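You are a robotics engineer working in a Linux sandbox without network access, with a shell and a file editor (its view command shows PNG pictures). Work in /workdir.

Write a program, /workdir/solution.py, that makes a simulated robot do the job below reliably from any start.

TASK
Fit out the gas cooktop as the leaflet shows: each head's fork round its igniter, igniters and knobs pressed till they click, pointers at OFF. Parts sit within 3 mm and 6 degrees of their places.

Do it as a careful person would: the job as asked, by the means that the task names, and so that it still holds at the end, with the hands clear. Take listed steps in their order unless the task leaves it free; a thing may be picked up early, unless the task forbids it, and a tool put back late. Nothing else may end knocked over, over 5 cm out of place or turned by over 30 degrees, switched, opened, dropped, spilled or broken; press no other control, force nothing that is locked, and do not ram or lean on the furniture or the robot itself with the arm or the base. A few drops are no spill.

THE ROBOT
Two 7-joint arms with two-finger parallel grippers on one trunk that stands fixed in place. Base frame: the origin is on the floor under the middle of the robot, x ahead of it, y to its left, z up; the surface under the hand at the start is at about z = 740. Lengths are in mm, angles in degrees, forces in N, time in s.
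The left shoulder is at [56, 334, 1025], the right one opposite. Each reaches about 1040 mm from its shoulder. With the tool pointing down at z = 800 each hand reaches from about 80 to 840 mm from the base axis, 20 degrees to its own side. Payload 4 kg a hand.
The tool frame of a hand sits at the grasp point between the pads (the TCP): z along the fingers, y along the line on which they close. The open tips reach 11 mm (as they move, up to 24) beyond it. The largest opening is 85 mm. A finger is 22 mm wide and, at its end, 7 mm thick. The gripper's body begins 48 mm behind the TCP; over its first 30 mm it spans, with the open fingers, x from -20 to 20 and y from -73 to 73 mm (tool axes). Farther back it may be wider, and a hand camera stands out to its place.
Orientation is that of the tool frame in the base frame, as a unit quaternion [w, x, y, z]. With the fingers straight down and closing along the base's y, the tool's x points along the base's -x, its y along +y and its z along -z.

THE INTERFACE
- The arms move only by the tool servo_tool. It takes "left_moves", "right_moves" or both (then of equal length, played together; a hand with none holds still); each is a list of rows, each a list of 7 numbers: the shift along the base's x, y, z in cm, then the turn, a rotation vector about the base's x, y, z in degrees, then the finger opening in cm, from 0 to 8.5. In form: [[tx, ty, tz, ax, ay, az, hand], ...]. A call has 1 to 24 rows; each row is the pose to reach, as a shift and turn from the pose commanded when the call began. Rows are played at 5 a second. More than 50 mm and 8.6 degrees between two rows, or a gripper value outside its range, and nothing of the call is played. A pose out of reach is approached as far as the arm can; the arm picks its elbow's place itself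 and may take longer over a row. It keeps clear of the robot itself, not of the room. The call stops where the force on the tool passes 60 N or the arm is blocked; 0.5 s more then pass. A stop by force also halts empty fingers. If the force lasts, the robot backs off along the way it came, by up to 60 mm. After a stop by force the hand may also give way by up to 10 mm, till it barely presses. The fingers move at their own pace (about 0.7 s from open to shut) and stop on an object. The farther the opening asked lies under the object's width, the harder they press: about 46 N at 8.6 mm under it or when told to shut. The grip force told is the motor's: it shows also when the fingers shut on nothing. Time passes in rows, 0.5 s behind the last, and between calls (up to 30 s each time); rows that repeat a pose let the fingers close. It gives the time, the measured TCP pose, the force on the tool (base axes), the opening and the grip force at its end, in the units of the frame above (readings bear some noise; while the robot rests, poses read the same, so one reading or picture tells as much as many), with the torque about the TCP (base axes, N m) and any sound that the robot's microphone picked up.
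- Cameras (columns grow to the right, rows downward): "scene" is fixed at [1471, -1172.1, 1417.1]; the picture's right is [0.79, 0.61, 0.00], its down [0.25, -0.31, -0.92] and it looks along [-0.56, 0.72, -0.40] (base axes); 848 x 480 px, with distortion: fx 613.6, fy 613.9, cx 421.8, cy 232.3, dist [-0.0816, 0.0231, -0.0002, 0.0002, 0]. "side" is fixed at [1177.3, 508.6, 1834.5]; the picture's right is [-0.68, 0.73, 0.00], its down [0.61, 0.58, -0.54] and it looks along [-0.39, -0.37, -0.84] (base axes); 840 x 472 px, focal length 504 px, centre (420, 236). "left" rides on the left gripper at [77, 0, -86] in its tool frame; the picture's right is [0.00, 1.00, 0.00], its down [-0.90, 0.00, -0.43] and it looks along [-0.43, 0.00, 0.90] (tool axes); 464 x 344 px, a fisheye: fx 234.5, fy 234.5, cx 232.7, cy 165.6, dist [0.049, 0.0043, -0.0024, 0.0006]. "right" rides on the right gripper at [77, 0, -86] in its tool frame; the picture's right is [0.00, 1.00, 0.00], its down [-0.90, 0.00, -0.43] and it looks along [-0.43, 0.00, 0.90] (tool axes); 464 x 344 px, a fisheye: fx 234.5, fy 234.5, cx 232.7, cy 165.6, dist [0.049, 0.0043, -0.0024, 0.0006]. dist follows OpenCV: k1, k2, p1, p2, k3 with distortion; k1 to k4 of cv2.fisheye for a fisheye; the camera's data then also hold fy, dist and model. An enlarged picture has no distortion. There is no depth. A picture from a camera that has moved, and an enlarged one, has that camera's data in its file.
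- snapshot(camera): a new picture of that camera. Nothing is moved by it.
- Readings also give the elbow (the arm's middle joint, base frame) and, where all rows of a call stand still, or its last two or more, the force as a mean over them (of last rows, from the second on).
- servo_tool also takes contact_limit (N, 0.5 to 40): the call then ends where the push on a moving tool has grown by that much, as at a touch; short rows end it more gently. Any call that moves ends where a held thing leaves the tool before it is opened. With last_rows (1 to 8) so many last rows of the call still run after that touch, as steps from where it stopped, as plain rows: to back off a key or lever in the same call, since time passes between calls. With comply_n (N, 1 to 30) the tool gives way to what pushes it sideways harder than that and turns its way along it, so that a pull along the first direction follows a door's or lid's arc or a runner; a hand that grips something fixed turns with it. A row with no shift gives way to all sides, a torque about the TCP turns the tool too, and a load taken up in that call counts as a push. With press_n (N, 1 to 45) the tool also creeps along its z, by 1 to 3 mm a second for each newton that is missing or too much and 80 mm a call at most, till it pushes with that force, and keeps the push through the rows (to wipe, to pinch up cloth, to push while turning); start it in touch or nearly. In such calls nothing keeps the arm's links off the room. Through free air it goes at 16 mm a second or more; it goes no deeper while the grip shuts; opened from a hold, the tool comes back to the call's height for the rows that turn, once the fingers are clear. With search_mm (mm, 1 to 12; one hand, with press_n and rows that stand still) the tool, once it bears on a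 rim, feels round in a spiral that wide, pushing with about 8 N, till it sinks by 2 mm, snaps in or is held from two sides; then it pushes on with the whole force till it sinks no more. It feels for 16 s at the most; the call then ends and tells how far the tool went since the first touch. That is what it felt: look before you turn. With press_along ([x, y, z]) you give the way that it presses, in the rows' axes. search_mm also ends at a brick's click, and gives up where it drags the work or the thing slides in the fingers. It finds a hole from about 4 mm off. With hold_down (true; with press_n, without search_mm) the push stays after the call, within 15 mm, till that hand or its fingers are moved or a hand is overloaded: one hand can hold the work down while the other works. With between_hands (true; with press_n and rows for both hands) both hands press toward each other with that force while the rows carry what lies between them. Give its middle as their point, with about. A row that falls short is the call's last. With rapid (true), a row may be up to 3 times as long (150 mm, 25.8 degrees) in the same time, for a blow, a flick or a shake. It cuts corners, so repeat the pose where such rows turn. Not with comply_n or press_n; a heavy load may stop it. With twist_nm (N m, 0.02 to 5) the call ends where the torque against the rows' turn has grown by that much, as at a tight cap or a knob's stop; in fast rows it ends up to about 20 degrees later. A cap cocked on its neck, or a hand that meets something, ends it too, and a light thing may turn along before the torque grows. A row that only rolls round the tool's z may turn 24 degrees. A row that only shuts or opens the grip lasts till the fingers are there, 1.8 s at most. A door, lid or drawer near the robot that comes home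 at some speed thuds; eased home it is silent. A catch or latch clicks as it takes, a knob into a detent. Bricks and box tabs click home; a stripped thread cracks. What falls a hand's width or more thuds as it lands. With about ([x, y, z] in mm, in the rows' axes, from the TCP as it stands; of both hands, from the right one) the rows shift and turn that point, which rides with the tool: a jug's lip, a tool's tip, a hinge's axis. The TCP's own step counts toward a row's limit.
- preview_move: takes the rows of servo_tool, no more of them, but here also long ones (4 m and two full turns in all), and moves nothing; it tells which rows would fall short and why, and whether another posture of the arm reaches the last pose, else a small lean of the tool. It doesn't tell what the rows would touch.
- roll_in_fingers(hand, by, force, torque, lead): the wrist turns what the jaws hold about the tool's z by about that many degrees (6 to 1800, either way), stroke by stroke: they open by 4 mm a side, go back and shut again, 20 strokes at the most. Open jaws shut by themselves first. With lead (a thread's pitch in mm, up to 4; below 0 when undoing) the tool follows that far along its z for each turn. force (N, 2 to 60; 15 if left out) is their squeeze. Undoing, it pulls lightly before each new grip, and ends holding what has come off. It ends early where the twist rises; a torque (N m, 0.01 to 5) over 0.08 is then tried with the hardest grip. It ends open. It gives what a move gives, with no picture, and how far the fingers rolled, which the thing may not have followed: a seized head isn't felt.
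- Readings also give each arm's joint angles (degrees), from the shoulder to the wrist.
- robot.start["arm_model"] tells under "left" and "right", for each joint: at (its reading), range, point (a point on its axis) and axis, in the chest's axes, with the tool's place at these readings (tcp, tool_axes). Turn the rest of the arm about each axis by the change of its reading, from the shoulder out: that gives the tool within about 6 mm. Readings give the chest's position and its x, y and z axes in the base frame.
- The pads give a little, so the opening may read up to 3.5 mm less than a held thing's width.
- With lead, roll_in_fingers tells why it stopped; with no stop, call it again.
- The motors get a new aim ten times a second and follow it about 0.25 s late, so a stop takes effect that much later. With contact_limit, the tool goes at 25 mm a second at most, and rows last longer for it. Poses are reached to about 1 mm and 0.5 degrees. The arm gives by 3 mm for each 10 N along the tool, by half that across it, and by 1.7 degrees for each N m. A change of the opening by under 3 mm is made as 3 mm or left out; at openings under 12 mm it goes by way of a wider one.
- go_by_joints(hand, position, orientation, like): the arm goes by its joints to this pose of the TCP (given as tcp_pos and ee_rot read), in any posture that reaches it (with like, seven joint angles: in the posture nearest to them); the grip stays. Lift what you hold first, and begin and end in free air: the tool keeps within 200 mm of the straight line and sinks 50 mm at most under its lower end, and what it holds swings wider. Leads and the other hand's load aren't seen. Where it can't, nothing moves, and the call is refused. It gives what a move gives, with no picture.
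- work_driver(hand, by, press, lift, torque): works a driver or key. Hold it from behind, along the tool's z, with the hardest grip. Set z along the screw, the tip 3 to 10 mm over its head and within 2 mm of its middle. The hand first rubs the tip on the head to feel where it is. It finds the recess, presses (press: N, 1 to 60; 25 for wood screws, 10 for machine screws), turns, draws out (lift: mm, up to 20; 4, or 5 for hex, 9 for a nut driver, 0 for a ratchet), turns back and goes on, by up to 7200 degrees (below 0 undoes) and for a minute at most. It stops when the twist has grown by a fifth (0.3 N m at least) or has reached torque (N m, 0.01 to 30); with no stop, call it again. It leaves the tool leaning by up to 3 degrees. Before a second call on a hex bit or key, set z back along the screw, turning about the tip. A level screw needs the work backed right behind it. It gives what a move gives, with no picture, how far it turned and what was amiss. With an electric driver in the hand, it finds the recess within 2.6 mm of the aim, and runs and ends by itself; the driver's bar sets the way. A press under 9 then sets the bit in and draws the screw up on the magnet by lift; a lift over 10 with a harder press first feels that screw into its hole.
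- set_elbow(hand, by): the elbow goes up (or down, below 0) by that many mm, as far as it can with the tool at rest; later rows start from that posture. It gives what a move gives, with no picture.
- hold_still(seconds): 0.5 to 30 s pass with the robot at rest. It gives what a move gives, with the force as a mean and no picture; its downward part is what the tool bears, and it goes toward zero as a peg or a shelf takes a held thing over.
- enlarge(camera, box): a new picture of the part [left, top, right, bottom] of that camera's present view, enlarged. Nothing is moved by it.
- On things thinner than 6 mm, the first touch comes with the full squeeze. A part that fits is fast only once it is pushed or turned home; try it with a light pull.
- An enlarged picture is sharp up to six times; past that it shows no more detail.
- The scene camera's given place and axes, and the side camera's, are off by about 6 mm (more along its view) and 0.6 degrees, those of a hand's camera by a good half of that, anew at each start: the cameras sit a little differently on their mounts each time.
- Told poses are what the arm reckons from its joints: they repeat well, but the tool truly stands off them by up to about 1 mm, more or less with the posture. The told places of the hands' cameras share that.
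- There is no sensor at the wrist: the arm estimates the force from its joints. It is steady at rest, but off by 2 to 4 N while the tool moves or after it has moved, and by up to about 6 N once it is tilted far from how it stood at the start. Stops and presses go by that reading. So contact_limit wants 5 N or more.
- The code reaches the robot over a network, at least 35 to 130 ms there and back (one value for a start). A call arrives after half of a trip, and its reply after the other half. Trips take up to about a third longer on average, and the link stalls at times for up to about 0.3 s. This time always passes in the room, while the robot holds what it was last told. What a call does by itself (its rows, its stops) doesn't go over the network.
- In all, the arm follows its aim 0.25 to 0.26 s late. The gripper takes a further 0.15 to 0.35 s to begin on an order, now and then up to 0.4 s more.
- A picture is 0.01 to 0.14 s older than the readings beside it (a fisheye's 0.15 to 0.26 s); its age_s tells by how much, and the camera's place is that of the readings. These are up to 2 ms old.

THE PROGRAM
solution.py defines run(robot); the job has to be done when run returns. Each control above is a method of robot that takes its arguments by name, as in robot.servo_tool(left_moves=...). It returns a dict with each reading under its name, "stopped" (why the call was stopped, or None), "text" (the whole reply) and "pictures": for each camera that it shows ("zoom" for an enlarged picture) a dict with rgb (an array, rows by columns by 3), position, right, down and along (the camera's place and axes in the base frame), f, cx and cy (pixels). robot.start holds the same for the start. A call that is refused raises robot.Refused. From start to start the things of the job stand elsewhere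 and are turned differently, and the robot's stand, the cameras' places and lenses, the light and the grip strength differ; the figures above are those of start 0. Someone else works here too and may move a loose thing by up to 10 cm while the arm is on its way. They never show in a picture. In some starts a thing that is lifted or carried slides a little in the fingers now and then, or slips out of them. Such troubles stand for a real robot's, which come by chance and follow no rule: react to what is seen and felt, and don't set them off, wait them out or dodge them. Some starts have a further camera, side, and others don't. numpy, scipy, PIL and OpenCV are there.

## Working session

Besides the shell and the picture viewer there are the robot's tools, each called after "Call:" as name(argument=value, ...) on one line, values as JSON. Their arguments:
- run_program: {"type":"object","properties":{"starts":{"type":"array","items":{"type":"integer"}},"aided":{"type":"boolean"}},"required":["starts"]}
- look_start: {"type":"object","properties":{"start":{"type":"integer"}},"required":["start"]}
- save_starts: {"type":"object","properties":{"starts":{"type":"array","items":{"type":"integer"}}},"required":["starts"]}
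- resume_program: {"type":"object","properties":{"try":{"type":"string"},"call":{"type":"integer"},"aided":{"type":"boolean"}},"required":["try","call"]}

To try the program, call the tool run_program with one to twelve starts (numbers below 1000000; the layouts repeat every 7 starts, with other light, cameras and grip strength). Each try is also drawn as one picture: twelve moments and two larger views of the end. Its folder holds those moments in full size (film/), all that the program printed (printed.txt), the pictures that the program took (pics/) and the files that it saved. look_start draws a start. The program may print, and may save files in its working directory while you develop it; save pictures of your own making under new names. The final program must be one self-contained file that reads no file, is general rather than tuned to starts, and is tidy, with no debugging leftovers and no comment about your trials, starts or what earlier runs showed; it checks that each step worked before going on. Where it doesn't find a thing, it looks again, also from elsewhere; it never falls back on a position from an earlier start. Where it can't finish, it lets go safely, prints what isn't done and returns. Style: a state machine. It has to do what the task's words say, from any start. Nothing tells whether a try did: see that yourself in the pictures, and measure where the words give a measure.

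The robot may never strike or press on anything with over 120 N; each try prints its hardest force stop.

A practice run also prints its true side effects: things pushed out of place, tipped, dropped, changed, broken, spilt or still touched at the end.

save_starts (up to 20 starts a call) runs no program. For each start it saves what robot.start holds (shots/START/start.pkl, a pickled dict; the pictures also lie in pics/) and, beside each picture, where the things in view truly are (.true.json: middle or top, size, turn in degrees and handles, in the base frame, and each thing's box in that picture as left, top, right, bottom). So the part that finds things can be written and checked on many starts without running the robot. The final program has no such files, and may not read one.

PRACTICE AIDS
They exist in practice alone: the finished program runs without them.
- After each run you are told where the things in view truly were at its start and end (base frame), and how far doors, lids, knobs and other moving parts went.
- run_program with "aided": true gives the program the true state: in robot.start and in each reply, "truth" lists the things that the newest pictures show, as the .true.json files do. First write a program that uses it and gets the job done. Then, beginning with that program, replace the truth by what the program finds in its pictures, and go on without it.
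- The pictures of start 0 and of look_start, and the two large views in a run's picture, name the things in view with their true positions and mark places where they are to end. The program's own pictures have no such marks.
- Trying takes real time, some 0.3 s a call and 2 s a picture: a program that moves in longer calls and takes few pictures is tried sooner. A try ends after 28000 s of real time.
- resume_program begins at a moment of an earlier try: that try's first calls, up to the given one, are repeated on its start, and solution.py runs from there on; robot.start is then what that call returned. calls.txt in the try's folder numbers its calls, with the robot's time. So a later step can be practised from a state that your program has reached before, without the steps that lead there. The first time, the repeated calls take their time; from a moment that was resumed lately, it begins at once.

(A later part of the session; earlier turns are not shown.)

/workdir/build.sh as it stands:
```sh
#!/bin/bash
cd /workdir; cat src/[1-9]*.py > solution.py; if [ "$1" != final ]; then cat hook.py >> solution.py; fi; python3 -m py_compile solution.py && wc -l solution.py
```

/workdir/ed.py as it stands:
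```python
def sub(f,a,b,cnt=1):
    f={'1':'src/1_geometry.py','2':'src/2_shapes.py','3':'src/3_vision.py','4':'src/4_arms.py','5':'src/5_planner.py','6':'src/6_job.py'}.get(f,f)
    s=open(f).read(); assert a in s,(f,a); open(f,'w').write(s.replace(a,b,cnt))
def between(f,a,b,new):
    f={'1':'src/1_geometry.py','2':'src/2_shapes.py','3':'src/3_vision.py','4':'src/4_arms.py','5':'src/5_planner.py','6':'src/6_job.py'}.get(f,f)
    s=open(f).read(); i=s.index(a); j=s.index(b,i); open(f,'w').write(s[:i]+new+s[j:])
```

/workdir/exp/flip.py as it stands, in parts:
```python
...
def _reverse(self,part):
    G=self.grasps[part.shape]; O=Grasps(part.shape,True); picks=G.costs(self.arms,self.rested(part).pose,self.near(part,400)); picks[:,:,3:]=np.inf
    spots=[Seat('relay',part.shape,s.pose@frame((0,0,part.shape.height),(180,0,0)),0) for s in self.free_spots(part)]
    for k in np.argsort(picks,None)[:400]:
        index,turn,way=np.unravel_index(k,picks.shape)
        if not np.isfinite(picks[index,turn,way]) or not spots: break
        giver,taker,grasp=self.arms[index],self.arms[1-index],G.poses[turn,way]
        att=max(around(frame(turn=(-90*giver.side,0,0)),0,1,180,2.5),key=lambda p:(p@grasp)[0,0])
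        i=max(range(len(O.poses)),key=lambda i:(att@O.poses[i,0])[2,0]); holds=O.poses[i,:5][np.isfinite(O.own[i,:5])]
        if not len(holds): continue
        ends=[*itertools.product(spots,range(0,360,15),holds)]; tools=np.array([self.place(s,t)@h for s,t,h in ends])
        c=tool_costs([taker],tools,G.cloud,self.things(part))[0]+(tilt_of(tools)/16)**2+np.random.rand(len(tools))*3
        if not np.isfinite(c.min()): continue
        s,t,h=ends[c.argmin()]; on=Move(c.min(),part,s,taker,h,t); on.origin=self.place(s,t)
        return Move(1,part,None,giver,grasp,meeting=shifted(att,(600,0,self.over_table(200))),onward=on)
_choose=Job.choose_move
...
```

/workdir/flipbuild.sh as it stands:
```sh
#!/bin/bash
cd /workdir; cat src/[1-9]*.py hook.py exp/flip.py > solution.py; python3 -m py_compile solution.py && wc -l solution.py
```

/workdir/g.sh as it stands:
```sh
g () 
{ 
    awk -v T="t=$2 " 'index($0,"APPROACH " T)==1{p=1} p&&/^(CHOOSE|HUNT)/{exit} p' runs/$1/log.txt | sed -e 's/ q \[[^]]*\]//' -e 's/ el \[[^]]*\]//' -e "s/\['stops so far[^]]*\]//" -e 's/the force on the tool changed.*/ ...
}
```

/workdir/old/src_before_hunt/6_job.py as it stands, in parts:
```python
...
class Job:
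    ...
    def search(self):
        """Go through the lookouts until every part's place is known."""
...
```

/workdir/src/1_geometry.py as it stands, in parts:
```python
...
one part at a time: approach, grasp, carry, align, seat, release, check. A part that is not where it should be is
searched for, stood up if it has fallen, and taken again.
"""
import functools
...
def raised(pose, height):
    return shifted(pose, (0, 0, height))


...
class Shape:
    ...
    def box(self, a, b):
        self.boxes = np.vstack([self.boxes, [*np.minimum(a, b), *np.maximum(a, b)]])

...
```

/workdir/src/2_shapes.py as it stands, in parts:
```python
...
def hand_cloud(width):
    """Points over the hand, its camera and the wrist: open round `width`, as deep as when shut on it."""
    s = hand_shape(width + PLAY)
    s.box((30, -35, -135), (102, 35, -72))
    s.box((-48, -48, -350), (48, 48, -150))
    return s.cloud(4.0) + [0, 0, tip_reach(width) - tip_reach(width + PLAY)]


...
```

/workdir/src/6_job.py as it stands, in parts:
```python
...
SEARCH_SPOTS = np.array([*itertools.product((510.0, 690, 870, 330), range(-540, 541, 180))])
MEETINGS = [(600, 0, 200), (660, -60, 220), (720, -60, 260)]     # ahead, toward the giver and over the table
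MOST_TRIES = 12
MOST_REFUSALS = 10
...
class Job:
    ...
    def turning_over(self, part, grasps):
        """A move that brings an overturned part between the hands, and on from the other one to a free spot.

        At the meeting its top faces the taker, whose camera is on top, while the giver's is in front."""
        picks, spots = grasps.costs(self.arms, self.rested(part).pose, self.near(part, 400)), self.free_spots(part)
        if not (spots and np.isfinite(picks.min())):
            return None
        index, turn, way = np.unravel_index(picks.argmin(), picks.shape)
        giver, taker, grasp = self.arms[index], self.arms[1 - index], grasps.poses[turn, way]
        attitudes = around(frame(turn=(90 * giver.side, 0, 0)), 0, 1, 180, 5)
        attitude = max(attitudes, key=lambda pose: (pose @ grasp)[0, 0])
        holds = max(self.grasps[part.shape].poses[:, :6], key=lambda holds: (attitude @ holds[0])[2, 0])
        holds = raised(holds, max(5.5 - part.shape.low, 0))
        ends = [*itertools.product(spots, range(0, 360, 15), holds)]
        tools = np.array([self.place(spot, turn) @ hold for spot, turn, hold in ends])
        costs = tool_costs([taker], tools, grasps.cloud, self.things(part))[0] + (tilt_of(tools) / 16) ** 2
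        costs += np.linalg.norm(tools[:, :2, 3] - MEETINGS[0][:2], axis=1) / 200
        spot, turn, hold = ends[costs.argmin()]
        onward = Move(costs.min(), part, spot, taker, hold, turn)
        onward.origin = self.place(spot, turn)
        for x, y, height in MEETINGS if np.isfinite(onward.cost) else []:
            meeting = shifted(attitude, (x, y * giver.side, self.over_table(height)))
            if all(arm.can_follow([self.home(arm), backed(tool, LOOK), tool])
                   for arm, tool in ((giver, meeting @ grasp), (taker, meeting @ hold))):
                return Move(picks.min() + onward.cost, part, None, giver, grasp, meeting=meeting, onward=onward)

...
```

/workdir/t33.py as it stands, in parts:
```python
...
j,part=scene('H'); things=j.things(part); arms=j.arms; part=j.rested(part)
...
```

```bash
cd /workdir && grep -l "leant" runs/*/log.txt; . ./g.sh; W=170 g 024_start1 1608 40 | grep -v "^[A-Z_]* t="; echo;  W=170 g 024_start2 1833 16 | grep -v "^[A-Z_]* t="
```

```text
runs/019_start36/log.txt
runs/019_start37/log.txt
runs/024_start2/log.txt
 #823 1612.5 l n11 [640.2 214.3 891.4] h4 t10 err [ 0. -0.6 0.2] 0.2 F [-0.1, -0.7, -0.2] w 16.6 0.1 
 fit243 wok ring v[226] q0.66 [ 646.6 160. 785.2 -119.8 0. ] | vs truth [-1.4 0. -2.8] yaw 2.2 tilt 2
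 #825 1614.4 l n6 [638.9 213.2 849.1] h5 t10 err [-0.2 -0.4 -0.1] 0.5 F [-0.1, 0.3, 0.1] w 16.6 0.0 
 #826 1615.7 l n4 [639.4 213.7 839.5] h5 t10 err [0.3 0.1 0.3] 0.2 F [-0.9, -0.6, 0.7] w 16.6 0.0 
 #827 1617.3 l n5 {'contact_limit': 8} [639.4 213.4 818.7] h6 t10 err [ 0.3 -0.2 -1. ] 0.5 F [-0.7, -0.3, 0.3] w 16.6 0.0 
 #828 1618.4 l n1 [639.4 213.3 820. ] h6 t10 err [ 0. -0.1 1.3] 0.2 F [-0.4, 0.1, 1.3] w 8.1 38.6 
 #829 1620.6 l n8 [638.8 213.8 838.5] h5 t10 err [-0.3 0.2 -1.2] 0.3 F [-0.6, -0.3, -3.4] w 8.1 39.4 
 fit244 wok ring v[227] q0.80 [ 643.9 160.3 804.9 -120.3 0.7] | vs truth [-1.2 0.2 -2.1] yaw 3.7 tilt 2
 held True [ 1.29 -1.74 0.97 0.03 0.61 -0.63]
 #831 1625.8 l n22 [626.9 -61.8 901.1] h-54 t10 err [ 0.1 -0. 0.4] 0.2 F [1.3, 0.4, -3.3] w 8.1 39.0 
 fit245 wok ring v[228] q0.73 [ 582.8 -93.4 868.2 -180. 0.5] | vs truth [-1.3 0.5 -1.8] yaw 3.0 tilt 1
 held True [ 1.33 -1.72 1.12 -0.56 0.91 -0.66]
 fit246 cooktop v[229] q0.87 [654.5 13.4 785.1 90.1 0.1] | vs truth [-0.4 1.4 -0.9] yaw 0.1 tilt 0
 fit247 grate v[229] q0.86 [580.7 -92.2 785.3 90.1 0. ] | vs truth [-0.3 0.8 -0.7] yaw 0.1 tilt 0
 #834 1627.4 l n4 [625.2 -60. 901.2] h-54 t10 err [ 0.7 -0.2 0.3] 0.4 F [-0.7, 0.1, -2.4] w 8.1 38.9 
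 #835 1629.0 l n5 [624.6 -59.8 882.1] h-54 t10 err [ 0.1 -0. -0.4] 0.3 F [0.7, 0.0, -2.6] w 8.1 39.1 
 #836 1630.3 l n4 [624.2 -59.5 874.7] h-54 t10 err [-0.3 0.3 0.2] 0.3 F [0.1, 0.7, -4.1] w 8.1 38.9 
 fit248 wok ring v[230] q0.70 [ 580.3 -91.9 842.3 -179.6 0.3] | vs truth [-0.7 0.1 -1.7] yaw 3.4 tilt 1
 held True [ 1.29 -1.61 1.17 -0.72 1.08 -0.76]
 #838 1632.4 l n7 {'contact_limit': 8} [624.8 -60.6 867.5] h-54 t10 err [ 0.3 -1.1 6.1] 0.5 F [-0.9, 0.4, -0.4] w 8.1 38.7 stopped in row 7 (left hand): touch
 #839 1634.6 l n8 {'press_n': 8, 'comply_n': 2} [625. -60.8 867.5] h-54 t10 err [ 0.2 -0.2 0. ] 0.1 F [-1.7, 0.9, 4.8] w 8.1 38.4 
 #840 1636.1 l n5 {'press_n': 3, 'comply_n': 2} [625. -60.7 867.9] h-54 t10 err [0. 0.1 0.4] 0.2 F [-0.7, -0.1, -2.1] w 8.1 38.4 
 #841 1645.6 l n3 {'press_n': 10, 'search_mm': 4} [621.1 -55.1 860.9] h-54 t11 err [-3.9 5.6 -7. ] 1.3 F [0.1, 0.0, -1.3] w 8.1 39.2 stopped in row 3 (left hand): it sank
 #842 1646.5 l n1 [621.3 -55.8 861.3] h-54 t11 err [ 0.2 -0.7 0.4] 0.2 F [0.1, 0.3, 1.0] w 17.8 0.0 
 #843 1648.7 l n8 [620.9 -55.6 931.3] h-54 t11 err [-0.4 0.2 0. ] 0.1 F [-0.1, 0.9, 0.5] w 17.8 0.0 
 fit249 wok ring v[231] q0.30 [576.5 -88.5 830.4 179.5 1.3] | vs truth [-2.4 1.7 -1.6] yaw 0.5 tilt 0
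 fit250 wok ring v[231] q0.91 [578.4 -89.5 830.4 179.6 0.2] | vs truth [-0.5 0.5 -1.6] yaw 0.6 tilt 0
 RESULT wok ring NOT [ 1.3 -2.3 -0.4 -0.6 0. ]

 fit248 grate v[242] q0.84 [ 591.4 -114.5 785.5 90.3 0. ] | vs truth [-0.6 1.5 -0.5] yaw 0.3 tilt 0
 #913 1849.9 l n4 [607.2 -63.9 900.8] h-19 t11 err [ 0.7 -1.7 -0.7] 0.4 F [1.6, -1.6, -5.9] w 8.4 50.9 ['hardest press of base, trunk or arm so far: 67 N', 'stops so far:
 #914 1851.5 l n5 [606.5 -62.3 884.3] h-20 t12 err [-0. -0.1 0.4] 0.4 F [0.0, 0.2, -5.4] w 8.4 51.1 ['hardest press of base, trunk or arm so far: 67 N', 'stops so far: 2'
 #915 1852.8 l n4 [606.5 -61.9 875.8] h-19 t12 err [-0. 0.3 -0.1] 0.3 F [-0.6, -1.5, -3.4] w 8.4 50.7 ['hardest press of base, trunk or arm so far: 67 N', 'stops so far: 
 fit249 wok ring v[243] q0.88 [ 591. -112.9 842.9 -89.6 0.4] | vs truth [-0.9 1.2 -3.1] yaw -0.6 tilt 0
 held True [ 0.34 -0.73 1.86 -1.7 0.11 -0.19]
 #917 1854.7 l n6 {'contact_limit': 8} [606.2 -63.5 863. ] h-19 t11 err [-0.3 -1.3 -0.2] 0.3 F [1.2, -1.9, -5.4] w 8.4 51.0 ['hardest press of base, trunk or arm so far: 
 #918 1855.8 l n1 [606.5 -64.1 863.8] h-19 t12 err [ 0.3 -0.6 0.8] 0.5 F [-1.1, -0.8, -3.4] w 17.7 0.1 ['hardest press of base, trunk or arm so far: 67 N', 'stops so far:
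 #919 1858.0 l n8 [607. -64. 933.4] h-19 t12 err [ 0.5 0.1 -0.4] 0.0 F [0.6, -1.5, -2.3] w 17.7 0.0 ['hardest press of base, trunk or arm so far: 67 N', 'stops so far: 2'
 fit250 wok ring v[244] q0.91 [ 592.1 -115.9 829.5 -89.2 0.3] | vs truth [-0.9 1.2 -2.5] yaw -0.2 tilt 0
 fit251 wok ring v[244] q0.92 [ 592.1 -115.8 829.6 -89.2 0.3] | vs truth [-0.9 1.2 -2.4] yaw -0.2 tilt 0
 RESULT wok ring NOT [ 1.8 1.5 -2.1 0.6 0. ]
```

```bash
cd /workdir && grep -h "leant" runs/019_start3[67]/log.txt | cut -c1-330 | head -5; sed -n 135,268p src/1_geometry.py
```

```text
   #451 1171.6 l n20  [398.9 277.7 914.9] h-75 t35 err [ 0.3 -2.   2.5] 0.5 F [-0.7, 0.9, 1.0] w 85.1 0.0 q [-53.  24. -40. 125. -31.  41. 116.] el [ 154.  467. 1411.]   ['the left upper arm leant on something, up to 45 N', 'hardest press of base, trunk or arm so far: 44 N']
   #452 1173.6 l n6  [400.6 283.2 909.8] h-75 t34 err [ 2.   3.5 72.4] 1.4 F [-0.9, 0.8, 0.1] w 85.1 0.1 q [-49.  23. -34. 125. -34.  41. 119.] el [ 159.  455. 1414.]  stopped in row 2 (left hand): the arm was blocked (upper arm on something outside); the commanded pose is now the measured one ['the left upper arm leant on somet
   #72 103.2 l n14  [560.4 390.9 903.4] h-50 t35 err [-0.2 -0.9  0.4] 0.4 F [-0.2, -1.7, -0.1] w 85.1 0.1 q [-54.  38. -41. 104. -16.  35.  84.] el [ 206.  540. 1359.]   ['the left upper arm leant on something, up to 46 N']

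    def box(self, a, b):
        self.boxes = np.vstack([self.boxes, [*np.minimum(a, b), *np.maximum(a, b)]])

    def add_edges(self, points, directions, facing, outline):
        columns = [np.broadcast_to(c, (len(points), 3)) for c in (points, directions, facing)]
        self.edges = np.vstack([self.edges, np.hstack(columns + [np.full((len(points), 1), outline)])])

    def rim(self, radius, z, at=(0, 0), side=0, outline=False):
        """A level circle; side +1 or -1 if it shows only from outside or only from inside."""
        angles = np.linspace(0, 2 * np.pi, int(np.clip(radius * 2.5, 20, 72)), endpoint=False) + 0.07
        out = np.c_[np.cos(angles), np.sin(angles), 0 * angles]
        self.add_edges(out * radius + [*at, z], np.cross([0, 0, 1], out), out * side, outline)

    def line(self, a, b, step=3.0, facing=(0, 0, 0), outline=False):
        a, b = np.array(a, float), np.array(b, float)
        count = max(2, round(np.linalg.norm(b - a) / step))
        parts = (np.arange(count)[:, None] + 0.5) / count
        self.add_edges(a + (b - a) * parts, unit(b - a), np.array(facing, float), outline)

    def fourfold(self):
        """Repeat the boxes and edges in all four quarters."""
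        boxes, edges = self.boxes, self.edges
        for yaw in (90, 180, 270):
            quarter = level(0, 0, 0, yaw)
            for box in boxes:
                self.box(*apply(quarter, box.reshape(2, 3)))
            turned = apply(quarter, edges[:, :9].reshape(-1, 3)).reshape(-1, 9)
            self.edges = np.vstack([self.edges, np.c_[turned, edges[:, 9]]])

    def seen_from(self, eye):
        """The edges that show from a point; from the side or from below, also those of the flanks."""
        shown, distance = Shape(self.name, edges=self.edges), np.hypot(*eye[:2])
        for r0, z0, r1, z1 in self.flanks if eye[2] < distance else []:
            shown.rim(r0, z0)
            for side in (-1, 1) if distance > r0 else ():
                angle = np.arctan2(eye[1], eye[0]) + side * np.arccos(r0 / distance)
                out = np.array([np.cos(angle), np.sin(angle)])
                shown.line([*out * r0, z0 + 0.5], [*out * r1, z1 - 0.5], step=1)
        edges = shown.edges[((eye - shown.edges[:, :3]) * shown.edges[:, 6:9]).sum(1) >= 0]
        return edges[~self.hides(edges[:, :3], eye, -0.6)]

    def hides(self, points, eye, grow):
        """Which points lie behind the solids (grown by `grow`), as seen from `eye`."""
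        rays = eye - points
        rays[np.abs(rays) < 1e-6] = 1e-6
        hidden = np.zeros(len(points), bool)
        if len(self.boxes):
            a = (self.boxes[:, None, :3] - grow - points) / rays
            b = (self.boxes[:, None, 3:] + grow - points) / rays
            enter, leave = np.minimum(a, b).max(2), np.maximum(a, b).min(2)
            hidden |= (np.maximum(enter, 0) < np.minimum(leave, 1)).any(0)
        if len(self.rings):
            x, y, inner, outer, bottom, top = self.rings.T[:, :, None]
            a, b = (bottom - grow - points[:, 2]) / rays[:, 2], (top + grow - points[:, 2]) / rays[:, 2]
            enter, leave = np.maximum(np.minimum(a, b), 0), np.minimum(np.maximum(a, b), 1)
            x, y = points[:, 0] - x, points[:, 1] - y
            nearest = np.clip(-(x * rays[:, 0] + y * rays[:, 1]) / (rays[:, :2] ** 2).sum(1), enter, leave)
            radii = [np.hypot(x + t * rays[:, 0], y + t * rays[:, 1]) for t in (nearest, enter, leave)]
            solid = (radii[0] < outer + grow) & ((inner == 0) | (np.maximum(*radii[1:]) > inner - grow))
            hidden |= ((enter < leave) & solid).any(0)
        return hidden

    def gap(self, points):
        """How far points are beside the solids that reach up to them; negative inside or under one."""
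        gap = np.full(len(points), np.inf)
        for box in self.boxes:
            beside = np.maximum(box[:2] - points[:, :2], points[:, :2] - box[3:5]).max(1)
            gap = np.minimum(gap, np.where(points[:, 2] < box[5], beside, np.inf))
        for x, y, inner, outer, _, top in self.rings:
            radius = np.hypot(points[:, 0] - x, points[:, 1] - y)
            beside = np.maximum(radius - outer, inner - radius) if inner else radius - outer
            gap = np.minimum(gap, np.where(points[:, 2] < top, beside, np.inf))
        return gap

    def cloud(self, step):
        """Points over the solids; boxes larger than a finger's pad get them more thinly."""
        points = []
        for box in self.boxes:
            size = box[3:] - box[:3]
            counts = np.ceil(size / max(step, np.sort(size)[1] / 4)).astype(int)
            cells = np.array(list(np.ndindex(*counts + 1)))
            points.append(box[:3] + cells[((cells == 0) | (cells == counts)).any(1)] / counts * size)
        for x, y, _, radius, bottom, _ in self.rings:
            angles = np.arange(0, 2 * np.pi, step / max(radius, step))
            points.append(np.c_[x + radius * np.cos(angles), y + radius * np.sin(angles), bottom + 0 * angles])
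        return np.vstack(points)

    def middle(self, pose):
        return apply(pose, (0, 0, self.height / 2))

    def bounds(self):
        reach = self.rings[:, 3:4]
        low = np.vstack([self.boxes[:, :3], np.c_[self.rings[:, :2] - reach, self.rings[:, 4]]])
        high = np.vstack([self.boxes[:, 3:], np.c_[self.rings[:, :2] + reach, self.rings[:, 5]]])
        return low.min(0), high.max(0)


class Thing:
    """A shape at a pose in the base frame."""

    def __init__(self, shape, pose):
        self.shape, self.pose = shape, pose

    def hides(self, points, eye, grow):
        back = inverse(self.pose)
        return self.shape.hides(apply(back, points), apply(back, eye), grow)

    def gap(self, points):
        """Like Shape.gap, for points that are near; only in rough steps if the thing is tipped over."""
        gap = np.full(len(points), np.inf)
        low, high = self.shape.bounds
        corners = apply(self.pose, list(itertools.product(*zip(low, high))))
        (x0, y0, _), (x1, y1, top) = corners.min(0) - 20, corners.max(0) + [20, 20, 2]
        x, y, z = points.T
        near = (z < top) & (x > x0) & (x < x1) & (y > y0) & (y < y1)
        if lean_of(self.pose) < 20:
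            gap[near] = self.shape.gap(apply(inverse(self.pose), points[near]))
            return gap
        for grow, value in ((9, 7), (5, 3), (1.3, 0)):
            near[near] = self.hides(points[near], points[near] + [0, 0, 500], grow)
            gap[near] = value
        return gap


def clearance(clouds, things):
    """For each of a stack of point clouds, the least gap to any of the things."""
    points = clouds.reshape(-1, 3)
    gap = np.full(len(points), np.inf)
    for thing in things:
        np.minimum(gap, thing.gap(points), out=gap)
    return gap.reshape(clouds.shape[:2]).min(1)
```

```bash
cd /workdir && python3 - <<'E'
import re,glob,numpy as np
R=[]
for f in sorted(glob.glob('runs/*/log.txt')):
    for l in open(f):
        m=re.search(r'\[\s*([-\d.]+)\s+([-\d.]+)\s+([-\d.]+)\s*\] h(-?\d+) t(\d+) ',l)
        if m:
            x,y,z,h,t=map(float,m.groups())
            if t>55:
                w=np.array([x-309.5*np.sin(np.radians(t))*np.cos(np.radians(h)),y-309.5*np.sin(np.radians(t))*np.sin(np.radians(h)),z+309.5*np.cos(np.radians(t))])
                R.append((w[2],f[5:-8],w.round(),h,t,'leant' in l))
R.sort(key=lambda r:r[0]); seen=set()
for r in R:
    k=(r[1],r[4]//3)
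    if k not in seen: seen.add(k); print(r[1:])
    if len(seen)>14: break
E
ls runs/024_start2/ runs/024_start2/film | head -30; grep -n "" runs/024_start2/calls.txt | sed -n 206,212p | cut -c1-100
```

```text
('024_start2', array([598., 384., 807.]), -90.0, 110.0, True)
('024_start2', array([ 600., -398.,  868.]), 90.0, 101.0, False)
('024_start1', array([ 600., -402.,  870.]), 90.0, 100.0, False)
('024_start3', array([ 601., -398.,  872.]), 90.0, 100.0, False)
('019_start38', array([708., 461., 875.]), -95.0, 77.0, False)
('024_start3', array([602., 309., 876.]), -90.0, 102.0, False)
('021_start50', array([640., 479., 886.]), -89.0, 76.0, False)
('021_start51', array([676., 454., 888.]), -94.0, 75.0, False)
('024_start2', array([ 602., -318.,  903.]), 90.0, 97.0, False)
('024_start1', array([ 661., -332.,  904.]), 91.0, 96.0, False)
('024_start3', array([ 606., -342.,  906.]), 91.0, 96.0, False)
('021_start50', array([640., 481., 906.]), -89.0, 78.0, False)
('024_start1', array([ 600., -385.,  906.]), 90.0, 95.0, False)
('020_start43', array([656., 465., 907.]), -92.0, 71.0, False)
('024_start2', array([ 600., -388.,  907.]), 90.0, 95.0, False)
runs/024_start2/:
calls.txt
film
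film.png
log.pkl
log.txt
pics
printed.txt
solution.py

runs/024_start2/film:
00_0s.png
01_62s.png
02_105s.png
03_177s.png
04_284s.png
05_452s.png
06_661s.png
07_907s.png
08_1117s.png
09_1382s.png
10_1614s.png
11_1886s.png
206:206 394.5 s servo_tool
207:207 400.0 s servo_tool
208:208 404.0 s servo_tool
209:209 404.7 s servo_tool
210:210 406.0 s servo_tool
211:211 411.5 s servo_tool
212:212 413.4 s servo_tool
```

View /workdir/runs/024_start2/film/07_907s.png

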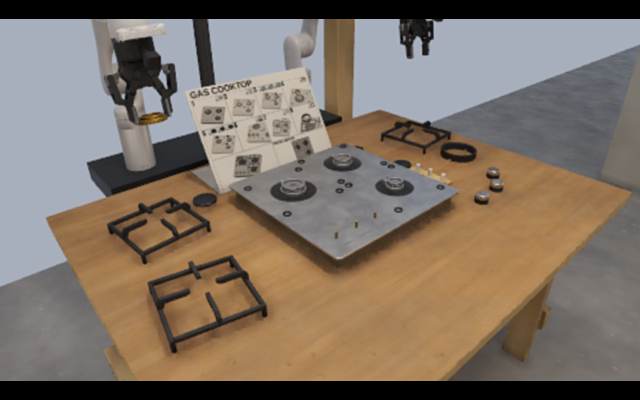

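```bash
cd /workdir && python3 - <<'E'
from ed import *
sub('2',"""    s.box((-48, -48, -350), (48, 48, -150))
""","""    s.box((-48, -48, -270), (48, 48, -150))
    s.box((-68, -68, -360), (68, 68, -270))
""")
sub('6','[(600, 0, 200), (660, -60, 220), (720, -60, 260)]','[(600, 0, 300), (660, -60, 300), (720, -60, 330)]')
sub('6','''        holds = max(self.grasps[part.shape].poses[:, :6], key=lambda holds: (attitude @ holds[0])[2, 0])
        holds = raised(holds, max(5.5 - part.shape.low, 0))
''','''        usual = self.grasps[part.shape]
        facing = np.argmax((attitude @ usual.poses[:, 0])[:, 2, 0])
        holds = raised(usual.poses[facing, :5], 0 if np.isfinite(usual.own[facing, :5]).all() else OVER_FORK)
''')
sub('6','''MOST_TRIES = 12''','''OVER_FORK = 4.0     # how much higher than usual a head is held where its fork is under a finger
MOST_TRIES = 12''')
E
sed -i 's/self.over_table(200)/self.over_table(300)/' exp/flip.py
./build.sh; (python3 t54.py 0 12 > /tmp/a.txt 2>&1 & python3 t54.py 12 24 > /tmp/b.txt 2>&1; wait); cat /tmp/a.txt /tmp/b.txt | sed -e 's/np.//g' -e 's/ q .*->/ ->/' | cut -c1-160
```

```text
2025 solution.py
0 large head [ 563. -321.  752.]: hand r c2.2 h5 t0 [True, True_, True_] gap 28 room 58 35 -> [717. -72.] 1s
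1 medium head [ 665. -245.  752.]: hand r c14.1 h128 t30 [True, True_, True_] gap 24 room 59 34 -> [717. -43.] 1s
2 small head [ 630. -157.  798.]: hand r c1.4 h-40 t0 [True, True_, True_] gap 14 room 58 40 -> [656. 140.] 2s
3 flame ring [636. 235. 754.]: move(medium cap) drag[14. 14.] hand l c3.5 h-101 t10 [True, True_, True_] gap 26 room 60 36 -> [735. -69.] 7s
4 large cap [ 797. -250.  753.]: hand r c7.1 h78 t35 [True, True_, True_] gap 31 room 50 40 -> [669. 145.] 1s
5 medium cap [557. 283. 753.]: hand l c1.7 h1 t-0 [True, True_, True_] gap 24 room 58 36 -> [ 757. -134.] 1s
6 small cap [594. 294. 753.]: hand l c1.7 h-5 t-0 [True, True_, True_] gap 17 room 58 40 -> [ 655. -338.] 2s
7 wok ring [506. 312. 764.]: hand l c2.0 h3 t0 [True, True_, True_] gap 43 room 58 40 -> [ 586. -343.] 2s
8 large head [ 484. -315.  752.]: hand r c2.3 h-56 t-0 [True, True_, True_] gap 28 room 58 35 -> [717. -43.] 1s
9 medium head [528. 165. 798.]: hand l c1.1 h-21 t0 [True, True_, True_] gap 22 room 58 36 -> [728. -65.] 1s
10 small head [ 662. -134.  798.]: hand r c1.0 h31 t5 [True, True_, True_] gap 14 room 58 40 -> [681. 141.] 1s
11 flame ring [680.  57. 800.]: hand l c2.2 h-69 t5 [True, True_, True_] gap 27 room 58 40 -> [ 652. -337.] 2s
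12 large cap [ 514. -342.  753.]: hand r c1.6 h32 t0 [True, True_, True_] gap 31 room 59 41 -> [682. 137.] 1s
13 medium cap [620. 265. 753.]: hand l c2.6 h-59 t5 [True, True_, True_] gap 23 room 58 40 -> [ 655. -338.] 2s
14 small cap [611. 116. 799.]: hand l c1.0 h-17 t-0 [True, True_, True_] gap 17 room 58 38 -> [ 723. -137.] 2s
15 wok ring [774. 349. 764.]: hand l c2.0 h20 t5 [True, True_, True_] gap 42 room 58 40 -> [ 595. -318.] 2s
16 large head [ 557. -174.  798.]: hand r c2.3 h36 t0 [True, True_, True_] gap 28 room 59 41 -> [506. 320.] 1s
17 medium head [ 591. -362.  752.]: hand r c2.7 h30 t-0 [True, True_, True_] gap 23 room 59 33 -> [735. -69.] 1s
18 small head [ 635. -409.  752.]: hand r c0.9 h-27 t-0 [True, True_, True_] gap 14 room 58 40 -> [669. 145.] 2s
19 flame ring [677.  88. 800.]: hand l c1.5 h-23 t-0 [True, True_, True_] gap 28 room 58 36 -> [ 757. -134.] 1s
20 large cap [ 654. -261.  753.]: hand r c2.8 h90 t5 [True, True_, True_] gap 30 room 58 41 -> [672. 144.] 2s
     UNFOLD left [-11.  -0. -16.   0.   6.  -1.  -4.]
21 medium cap [440. 221. 753.]: move(small cap) drag[-29.   0.] hand l c1.3 h-9 t-0 [True, True_, True_] gap 24 room 58 38 -> [ 723. -137.] 7s
22 small cap [708. 322. 753.]: hand l c2.0 h-71 t0 [True, True_, True_] gap 17 room 58 36 -> [717. -43.] 1s
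23 wok ring [583. 260. 764.]: drag[ 0. 14.] hand l c2.0 h0 t0 [True, True_, True_] gap 43 room 58 40 -> [ 606. -340.] 4s
```

```bash
cd /workdir && (for s in 0 1 2 3; do python3 t12.py $s; done > /tmp/a.txt 2>&1 & (for s in 4 5 6; do python3 t12.py $s; done; python3 t38.py B C F H I) > /tmp/b.txt 2>&1; wait); wc /tmp/a.txt /tmp/b.txt; grep -v "^ *[a-z ]* \(left\|right\) " /tmp/a.txt | tail -8 | cut -c1-200;  tail -22 /tmp/b.txt | cut -c1-220
```

```text
   89  1822  8852 /tmp/a.txt
   80  1630  8151 /tmp/b.txt
  169  3452 17003 total
[] 18 moves, least room 30, 25s
start 2 [-3. 18. 15. 84. -8. 70. 19.] [-3. 18. 15. 84. -8. 70. 19.]
     UNFOLD left [ 20.   3.  29.   1. -11.   2.  11.]
[] 18 moves, least room 47, 27s
start 3 [-3. 18. 15. 84. -8. 70. 19.] [-3. 18. 15. 84. -8. 70. 19.]
     UNFOLD right [13.  1. 18.  1. -7.  1.  7.]
     UNFOLD left [17.  2. 24.  1. -9.  1.  9.]
[] 19 moves, least room 28, 27s
  relay          knob       left  cost 7.9 tilt 15 15 head   42   71 [787. 438. 768.] J3 52 J6 57 71 room 41 
     UNFOLD left [ 18.   2.  26.   1. -10.   1.  10.]
  large knob     knob       right cost 1.6 tilt 25 25 head   71   26 [670. 138. 814.] J3 7 J6 49 51 room 67 
  relay          knob       left  cost 9.4 tilt 10 10 head   51   71 [767. 403. 767.] J3 33 J6 61 67 room 42 
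  medium knob    knob       right cost 3.0 tilt 30 30 head   71   26 [669. 137. 814.] J3 7 J6 41 40 room 66 
  large grate    grate      right cost 0.1 tilt 10 10 head  -21    4 [ 727. -452.  805.] J3 18 J6 54 43 room 73 
  medium grate   grate      right cost 0.4 tilt 10 10 head  -19    4 [ 499. -475.  805.] J3 18 J6 25 64 room 64 
  small grate    grate      left  cost 0.6 tilt 10 10 head    3    4 [473. 443. 805.] J3 20 J6 22 66 room 61 
  wok ring       wok ring   left  cost 0.2 tilt 15 15 head   40  -46 [660. 576. 775.] J3 3 J6 37 57 room 65 
[] 19 moves, least room 35, 38s
B igniter [736. 240. 746.] axis [-0.11  0.99  0.03] near [('cooktop', [656.0, -14.0]), ('rack', [740.0, 275.0])]
   igniter   relay left cost 6.6 pick h96 t-18 -> h-32 t70 lean 0 at [650. 136. 785.] 4s
C flame ring [677. 224. 746.] axis [-0.   -0.01  1.  ] near [('cooktop', [657.0, -14.0]), ('rack', [740.0, 275.0]), ('medium cap', [632.0, 285.0])]
   medium cap   relay left cost 0.0 pick h-5 t10 -> h8 t10 lean 0 at [709. 425. 739.] 2s
F igniter [674. 212. 746.] axis [ 0.47 -0.88  0.07] near [('cooktop', [666.0, -10.0]), ('rack', [740.0, 275.0]), ('igniter', [741.0, 275.0]), ('medium cap', [629.0, 281.0])]
   igniter   drag left cost 4.3 h-90 t-0 [-20.  12.   0.] 6s
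   medium cap   relay left cost 1.0 pick h-25 t5 -> h-55 t5 lean 0 at [504. 319. 740.] 3s
H igniter [790. 316. 745.] axis [ 0.84 -0.54  0.01] near [('cooktop', [677.0, -7.0]), ('rack', [740.0, 275.0]), ('knob', [806.0, 337.0])]
   knob   relay left cost 1.7 pick h42 t25 -> h18 t25 lean 0 at [841. 532. 738.] 1s
I knob [710. 236. 758.] axis [-0.73  0.68  0.02] near [('cooktop', [689.0, -12.0]), ('rack', [740.0, 275.0])]
   knob   drag left cost 0.0 h-15 t-0 [-43.  14.   0.] 17s
   knob   relay left cost 8.8 pick h-43 t49 -> h-1 t-15 lean 25 at [640. 319. 746.] 3s
```

```bash
cd /workdir && (python3 t52.py 0 14 large_igniter,small_knob 90 > /tmp/a.txt 2>&1 & (python3 t52.py 14 22 large_igniter,small_knob 90; python3 t52.py 30 36 large_knob 180) > /tmp/b.txt 2>&1; wait); cat /tmp/a.txt /tmp/b.txt | grep -v UNFOLD | cut -c1-200
```

```text
0 OK  igniter [447. 227. 746.]: drag[-18.  -6.] [l c4 h-31 t0>h-32 t0 L90 @495,329] [l c4 h-32 t-30>h-62 t60 L0 @652,135] 33s
1 OK  knob [829. 287. 759.]: [l c3 h-28 t50>h-0 t-15 L25 @600,342] 4s
2 OK  igniter [ 630. -157.  792.]: [r c4 h82 t70>h-0 t-20 L0 @606,-340] 4s
3 OK  knob [826.   8. 805.]: [l c5 h-24 t40>h55 t-25 L25 @650,329] 4s
4 OK  igniter [ 661. -157.  792.]: [r c6 h136 t-30>h34 t60 L0 @771,-179] 4s
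5 OK  knob [557. 275. 759.]: [l c5 h-42 t30>h-1 t-35 L25 @540,320] 7s
6 OK  igniter [594. 281. 746.]: clear(medium cap) clear(small cap) [l c5 h48 t30>h4 t30 L90 @837,25] [l c7 h4 t60>h124 t-30 L0 @709,327] 27s
7 OK  knob [ 725. -116.  805.]: [r c6 h-46 t0>h58 t65 L25 @714,-77] 4s
8 OK  igniter [484. 305. 746.]: clear(small cap) [l c4 h87 t-20>h-60 t70 L0 @717,-43] 6s
9 OK  knob [ 689. -180.  805.]: [r c5 h-5 t50>h-0 t-15 L25 @611,-340] 6s
10 OK  igniter [ 662. -134.  792.]: [r c6 h49 t-10>h85 t80 L0 @735,-69] 4s
11 OK  knob [452. 234. 759.]: [l c5 h-26 t-20>h-26 t45 L25 @781,336] 4s
12 OK  igniter [546. 251. 746.]: [l c8 h-17 t30>h-61 t30 L90 @690,123] [l c3 h-61 t60>h-1 t-30 L0 @535,320] 25s
OK  knob [850. -80. 805.]: [r c6 h-19 t40>h64 t40 L90 @666,133] [l c4 h64 t-30>h-56 t60 L0 @758,-56] 20s
14 OK  igniter [611. 116. 792.]: [l c9 h-163 t-30>h-62 t60 L0 @723,-137] 4s
15 OK  knob [458. 256. 759.]: [l c4 h53 t-30>h-60 t60 L0 @725,-108] 5s
16 OK  igniter [583. 309. 746.]: [l c4 h8 t-30>h-60 t60 L0 @656,140] 4s
17 OK  knob [591. 325. 759.]: [l c6 h-41 t30>h-65 t-35 L25 @659,430] 7s
18 OK  igniter [474. 327. 746.]: [l c19 h-157 t-20>h-26 t70 L0 @669,145] 4s
19 OK  knob [465. 248. 759.]: [l c5 h-101 t-20>h-61 t45 L25 @747,-64] 4s
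20 OK  igniter [654. 230. 746.]: drag[-19.  18.] clear(medium cap) drag[-5. 24.] drag[-5. 24.] [l c5 h26 t-20>h-86 t70 L0 @672,144] 26s
21 OK  knob [833. 255. 759.]: drag[14.  0.] [l c12 h71 t0>h-62 t65 L25 @715,-67] 6s
30 OK  knob [683. 227. 752.]: [l c9 h-90 t70>h-30 t-20 L90 @617,314] [l c5 h-30 t30>h-0 t-35 L25 @511,320] 24s
31 OK  knob [634. 257. 752.]: [l c8 h50 t-30>h-5 t60 L90 @635,326] [l c3 h-5 t-10>h-5 t55 L25 @840,529] 22s
32 OK  knob [572. 255. 752.]: [l c7 h30 t-30>h-56 t60 L90 @662,155] [l c4 h-56 t-10>h-56 t55 L25 @752,-50] 23s
33 OK  knob [523. 223. 752.]: drag[ 0. 14.] [l c9 h70 t-30>h-1 t60 L90 @724,426] [l c4 h-1 t-0>h-61 t65 L25 @747,-64] 23s
34 OK  knob [599. 236. 752.]: [l c8 h70 t-30>h-56 t60 L90 @665,154] [l c4 h-56 t-10>h-56 t55 L25 @755,-51] 19s
35 OK  knob [808. 141. 798.]: [l c7 h-50 t70>h-32 t-20 L90 @619,310] [l c5 h-32 t30>h-2 t-35 L25 @514,320] 18s
```

```bash
cd /workdir && python3 - <<'E'
from ed import *
sub('1','''searched for, stood up if it has fallen, and taken again.
''','''searched for, stood up if it has fallen (from hand to hand if it lies upside down), and taken again.
''')
E
./flipbuild.sh; awk 'length>120' src/*.py
```

```text
2055 solution.py
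```

Call:
run_program(starts=[0,2,4,5,6], aided=true)

```text
start 0: the program ran to its end; ended at 1612 s after 795 calls; force stops 0; side effects: none; picture: runs/025_start0/film.png
truly, at the start (base frame, mm): gas cooktop middle [657.0, -15.0, 772.0], turned 88.0 degrees; large burner head middle [782.0, -295.0, 746.0], turned 94.0 degrees; large burner cap middle [490.0, -304.0, 746.0], turned 82.0 degrees; pan grate middle [820.0, -466.0, 766.0], turned 65.0 degrees; medium burner head middle [683.0, -296.0, 746.0], turned 101.0 degrees; medium burner cap middle [635.0, 284.0, 746.0], turned 75.0 degrees; pan grate middle [552.0, -503.0, 766.0], turned 100.0 degrees; small burner head middle [577.0, -328.0, 746.0], turned 95.0 degrees; small burner cap middle [484.0, 268.0, 746.0], turned 57.0 degrees; pan grate middle [510.0, 477.0, 766.0], turned 102.0 degrees; flame ring middle [725.0, 337.0, 747.0], turned 86.0 degrees; wok ring middle [696.0, 563.0, 752.0], turned 89.0 degrees; igniter middle [785.0, 275.0, 763.0], turned 90.0 degrees; burner knob middle [868.0, 309.0, 752.0], turned 93.0 degrees; igniter middle [740.0, 275.0, 763.0], turned 90.0 degrees; burner knob middle [903.0, 394.0, 752.0], turned 86.0 degrees
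truly, at the end (base frame, mm): gas cooktop middle [657.0, -15.0, 772.0], turned 88.0 degrees; large burner head middle [570.0, -117.0, 800.0], turned 88.0 degrees; large burner cap middle [579.0, -117.0, 815.0], turned 161.0 degrees; pan grate middle [577.0, -117.0, 812.0], turned 88.0 degrees; medium burner head middle [541.0, 94.0, 800.0], turned 88.0 degrees; medium burner cap middle [550.0, 93.0, 807.0], turned 166.0 degrees; pan grate middle [552.0, -503.0, 766.0], turned 100.0 degrees; small burner head middle [741.0, 88.0, 800.0], turned 88.0 degrees; small burner cap middle [749.0, 88.0, 807.0], turned 1.0 degrees; pan grate middle [510.0, 477.0, 766.0], turned 102.0 degrees; flame ring middle [579.0, -117.0, 807.0], turned 74.0 degrees; wok ring middle [578.0, -116.0, 844.0], turned -2.0 degrees; igniter middle [785.0, 275.0, 763.0], turned 90.0 degrees; burner knob middle [868.0, 309.0, 752.0], turned 93.0 degrees; igniter middle [740.0, 275.0, 763.0], turned 90.0 degrees; burner knob middle [903.0, 394.0, 752.0], turned 86.0 degrees
The cooktop is fitted out.

start 2: the program ran to its end; ended at 1386 s after 735 calls; force stops 0; side effects: none; picture: runs/025_start2/film.png
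truly, at the start (base frame, mm): gas cooktop middle [666.0, -10.0, 772.0], turned 90.0 degrees; large burner head middle [783.0, -316.0, 746.0], turned 81.0 degrees; large burner cap middle [419.0, -288.0, 746.0], turned 97.0 degrees; pan grate middle [779.0, -477.0, 766.0], turned 79.0 degrees; medium burner head middle [679.0, -315.0, 746.0], turned 83.0 degrees; medium burner cap middle [631.0, 280.0, 746.0], turned 82.0 degrees; pan grate middle [478.0, -443.0, 766.0], turned 96.0 degrees; small burner head middle [564.0, -283.0, 746.0], turned 104.0 degrees; small burner cap middle [454.0, 258.0, 746.0], turned 91.0 degrees; pan grate middle [484.0, 453.0, 766.0], turned 93.0 degrees; flame ring middle [707.0, 362.0, 747.0], turned 88.0 degrees; wok ring middle [696.0, 489.0, 752.0], turned 96.0 degrees; igniter middle [785.0, 275.0, 763.0], turned 90.0 degrees; burner knob middle [914.0, 274.0, 752.0], turned 81.0 degrees; igniter middle [740.0, 275.0, 763.0], turned 90.0 degrees; burner knob middle [857.0, 432.0, 752.0], turned 88.0 degrees
truly, at the end (base frame, mm): gas cooktop middle [666.0, -10.0, 772.0], turned 90.0 degrees; large burner head middle [583.0, -115.0, 800.0], turned 91.0 degrees; large burner cap middle [592.0, -115.0, 815.0], turned 31.0 degrees; pan grate middle [593.0, -116.0, 812.0], turned 90.0 degrees; medium burner head middle [547.0, 94.0, 800.0], turned 91.0 degrees; medium burner cap middle [555.0, 94.0, 807.0], turned 167.0 degrees; pan grate middle [478.0, -443.0, 766.0], turned 96.0 degrees; small burner head middle [747.0, 96.0, 800.0], turned 90.0 degrees; small burner cap middle [756.0, 96.0, 807.0], turned -89.0 degrees; pan grate middle [484.0, 453.0, 766.0], turned 93.0 degrees; flame ring middle [592.0, -115.0, 807.0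], turned -150.0 degrees; wok ring middle [593.0, -114.0, 850.0], turned -87.0 degrees; igniter middle [785.0, 275.0, 763.0], turned 90.0 degrees; burner knob middle [914.0, 274.0, 752.0], turned 81.0 degrees; igniter middle [740.0, 275.0, 763.0], turned 90.0 degrees; burner knob middle [857.0, 432.0, 752.0], turned 88.0 degrees
The cooktop is fitted out.

start 4: the program ran to its end; ended at 1843 s after 873 calls; force stops 0; side effects: none; picture: runs/025_start4/film.png
truly, at the start (base frame, mm): gas cooktop middle [689.0, -4.0, 772.0], turned 94.0 degrees; large burner head middle [790.0, -299.0, 746.0], turned 67.0 degrees; large burner cap middle [455.0, -300.0, 746.0], turned 90.0 degrees; pan grate middle [769.0, -465.0, 766.0], turned 84.0 degrees; medium burner head middle [678.0, -313.0, 746.0], turned 109.0 degrees; medium burner cap middle [624.0, 306.0, 746.0], turned 81.0 degrees; pan grate middle [493.0, -469.0, 766.0], turned 83.0 degrees; small burner head middle [586.0, -303.0, 746.0], turned 94.0 degrees; small burner cap middle [445.0, 297.0, 746.0], turned 78.0 degrees; pan grate middle [489.0, 478.0, 766.0], turned 96.0 degrees; flame ring middle [699.0, 395.0, 747.0], turned 86.0 degrees; wok ring middle [683.0, 542.0, 752.0], turned 104.0 degrees; igniter middle [785.0, 275.0, 763.0], turned 90.0 degrees; burner knob middle [856.0, 340.0, 752.0], turned 74.0 degrees; igniter middle [740.0, 275.0, 763.0], turned 90.0 degrees; burner knob middle [773.0, 422.0, 752.0], turned 90.0 degrees
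truly, at the end (base frame, mm): gas cooktop middle [689.0, -4.0, 772.0], turned 94.0 degrees; large burner head middle [614.0, -115.0, 800.0], turned 94.0 degrees; large burner cap middle [623.0, -115.0, 815.0], turned -106.0 degrees; pan grate middle [622.0, -114.0, 812.0], turned 94.0 degrees; medium burner head middle [563.0, 91.0, 800.0], turned 93.0 degrees; medium burner cap middle [572.0, 91.0, 807.0], turned -147.0 degrees; pan grate middle [493.0, -469.0, 766.0], turned 83.0 degrees; small burner head middle [763.0, 107.0, 801.0], turned 92.0 degrees; small burner cap middle [771.0, 108.0, 808.0], turned -95.0 degrees; pan grate middle [489.0, 478.0, 766.0], turned 96.0 degrees; flame ring middle [623.0, -115.0, 807.0], turned 45.0 degrees; wok ring middle [622.0, -113.0, 844.0], turned -87.0 degrees; igniter middle [785.0, 275.0, 763.0], turned 90.0 degrees; burner knob middle [856.0, 340.0, 752.0], turned 74.0 degrees; igniter middle [740.0, 275.0, 763.0], turned 90.0 degrees; burner knob middle [773.0, 422.0, 752.0], turned 90.0 degrees
The cooktop is fitted out.

start 5: the program ran to its end; ended at 1135 s after 580 calls; force stops 0; side effects: none; picture: runs/025_start5/film.png
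truly, at the start (base frame, mm): gas cooktop middle [689.0, -13.0, 772.0], turned 89.0 degrees; large burner head middle [825.0, -297.0, 746.0], turned 103.0 degrees; large burner cap middle [510.0, -312.0, 746.0], turned 92.0 degrees; pan grate middle [737.0, -451.0, 766.0], turned 86.0 degrees; medium burner head middle [692.0, -293.0, 746.0], turned 59.0 degrees; medium burner cap middle [611.0, 289.0, 746.0], turned 81.0 degrees; pan grate middle [509.0, -492.0, 766.0], turned 90.0 degrees; small burner head middle [595.0, -304.0, 746.0], turned 93.0 degrees; small burner cap middle [500.0, 277.0, 746.0], turned 105.0 degrees; pan grate middle [506.0, 469.0, 766.0], turned 123.0 degrees; flame ring middle [691.0, 398.0, 747.0], turned 102.0 degrees; wok ring middle [705.0, 530.0, 752.0], turned 90.0 degrees; igniter middle [785.0, 275.0, 763.0], turned 90.0 degrees; burner knob middle [869.0, 291.0, 752.0], turned 89.0 degrees; igniter middle [740.0, 275.0, 763.0], turned 90.0 degrees; burner knob middle [774.0, 344.0, 752.0], turned 84.0 degrees
truly, at the end (base frame, mm): gas cooktop middle [689.0, -13.0, 772.0], turned 89.0 degrees; large burner head middle [603.0, -117.0, 800.0], turned 89.0 degrees; large burner cap middle [612.0, -117.0, 815.0], turned 132.0 degrees; pan grate middle [613.0, -117.0, 812.0], turned 89.0 degrees; medium burner head middle [572.0, 93.0, 800.0], turned 90.0 degrees; medium burner cap middle [581.0, 93.0, 807.0], turned -154.0 degrees; pan grate middle [509.0, -492.0, 766.0], turned 90.0 degrees; small burner head middle [772.0, 91.0, 800.0], turned 89.0 degrees; small burner cap middle [780.0, 90.0, 807.0], turned -96.0 degrees; pan grate middle [506.0, 469.0, 766.0], turned 123.0 degrees; flame ring middle [612.0, -117.0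, 807.0], turned -127.0 degrees; wok ring middle [612.0, -118.0, 844.0], turned 0.0 degrees; igniter middle [785.0, 275.0, 763.0], turned 90.0 degrees; burner knob middle [869.0, 291.0, 752.0], turned 89.0 degrees; igniter middle [740.0, 275.0, 763.0], turned 90.0 degrees; burner knob middle [774.0, 344.0, 752.0], turned 84.0 degrees
The cooktop is fitted out.

start 6: the program ran to its end; ended at 1523 s after 787 calls; force stops 0; side effects: none; picture: runs/025_start6/film.png
truly, at the start (base frame, mm): gas cooktop middle [692.0, -5.0, 772.0], turned 94.0 degrees; large burner head middle [781.0, -295.0, 746.0], turned 84.0 degrees; large burner cap middle [481.0, -295.0, 746.0], turned 101.0 degrees; pan grate middle [764.0, -466.0, 766.0], turned 69.0 degrees; medium burner head middle [683.0, -290.0, 746.0], turned 81.0 degrees; medium burner cap middle [639.0, 282.0, 746.0], turned 98.0 degrees; pan grate middle [466.0, -464.0, 766.0], turned 71.0 degrees; small burner head middle [583.0, -281.0, 746.0], turned 95.0 degrees; small burner cap middle [563.0, 305.0, 746.0], turned 73.0 degrees; pan grate middle [513.0, 445.0, 766.0], turned 93.0 degrees; flame ring middle [682.0, 372.0, 747.0], turned 62.0 degrees; wok ring middle [698.0, 537.0, 752.0], turned 90.0 degrees; igniter middle [785.0, 275.0, 763.0], turned 90.0 degrees; burner knob middle [896.0, 294.0, 752.0], turned 77.0 degrees; igniter middle [740.0, 275.0, 763.0], turned 90.0 degrees; burner knob middle [768.0, 405.0, 752.0], turned 119.0 degrees
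truly, at the end (base frame, mm): gas cooktop middle [692.0, -5.0, 772.0], turned 94.0 degrees; large burner head middle [616.0, -115.0, 801.0], turned 90.0 degrees; large burner cap middle [624.0, -116.0, 816.0], turned -94.0 degrees; pan grate middle [624.0, -115.0, 812.0], turned 94.0 degrees; medium burner head middle [566.0, 92.0, 800.0], turned 93.0 degrees; medium burner cap middle [575.0, 92.0, 807.0], turned -134.0 degrees; pan grate middle [466.0, -464.0, 766.0], turned 71.0 degrees; small burner head middle [766.0, 106.0, 800.0], turned 94.0 degrees; small burner cap middle [774.0, 106.0, 807.0], turned -102.0 degrees; pan grate middle [513.0, 445.0, 766.0], turned 93.0 degrees; flame ring middle [625.0, -116.0, 808.0], turned -167.0 degrees; wok ring middle [625.0, -116.0, 844.0], turned -176.0 degrees; igniter middle [785.0, 275.0, 763.0], turned 90.0 degrees; burner knob middle [896.0, 294.0, 752.0], turned 77.0 degrees; igniter middle [740.0, 275.0, 763.0], turned 90.0 degrees; burner knob middle [768.0, 405.0, 752.0], turned 119.0 degrees
The cooktop is fitted out.
```

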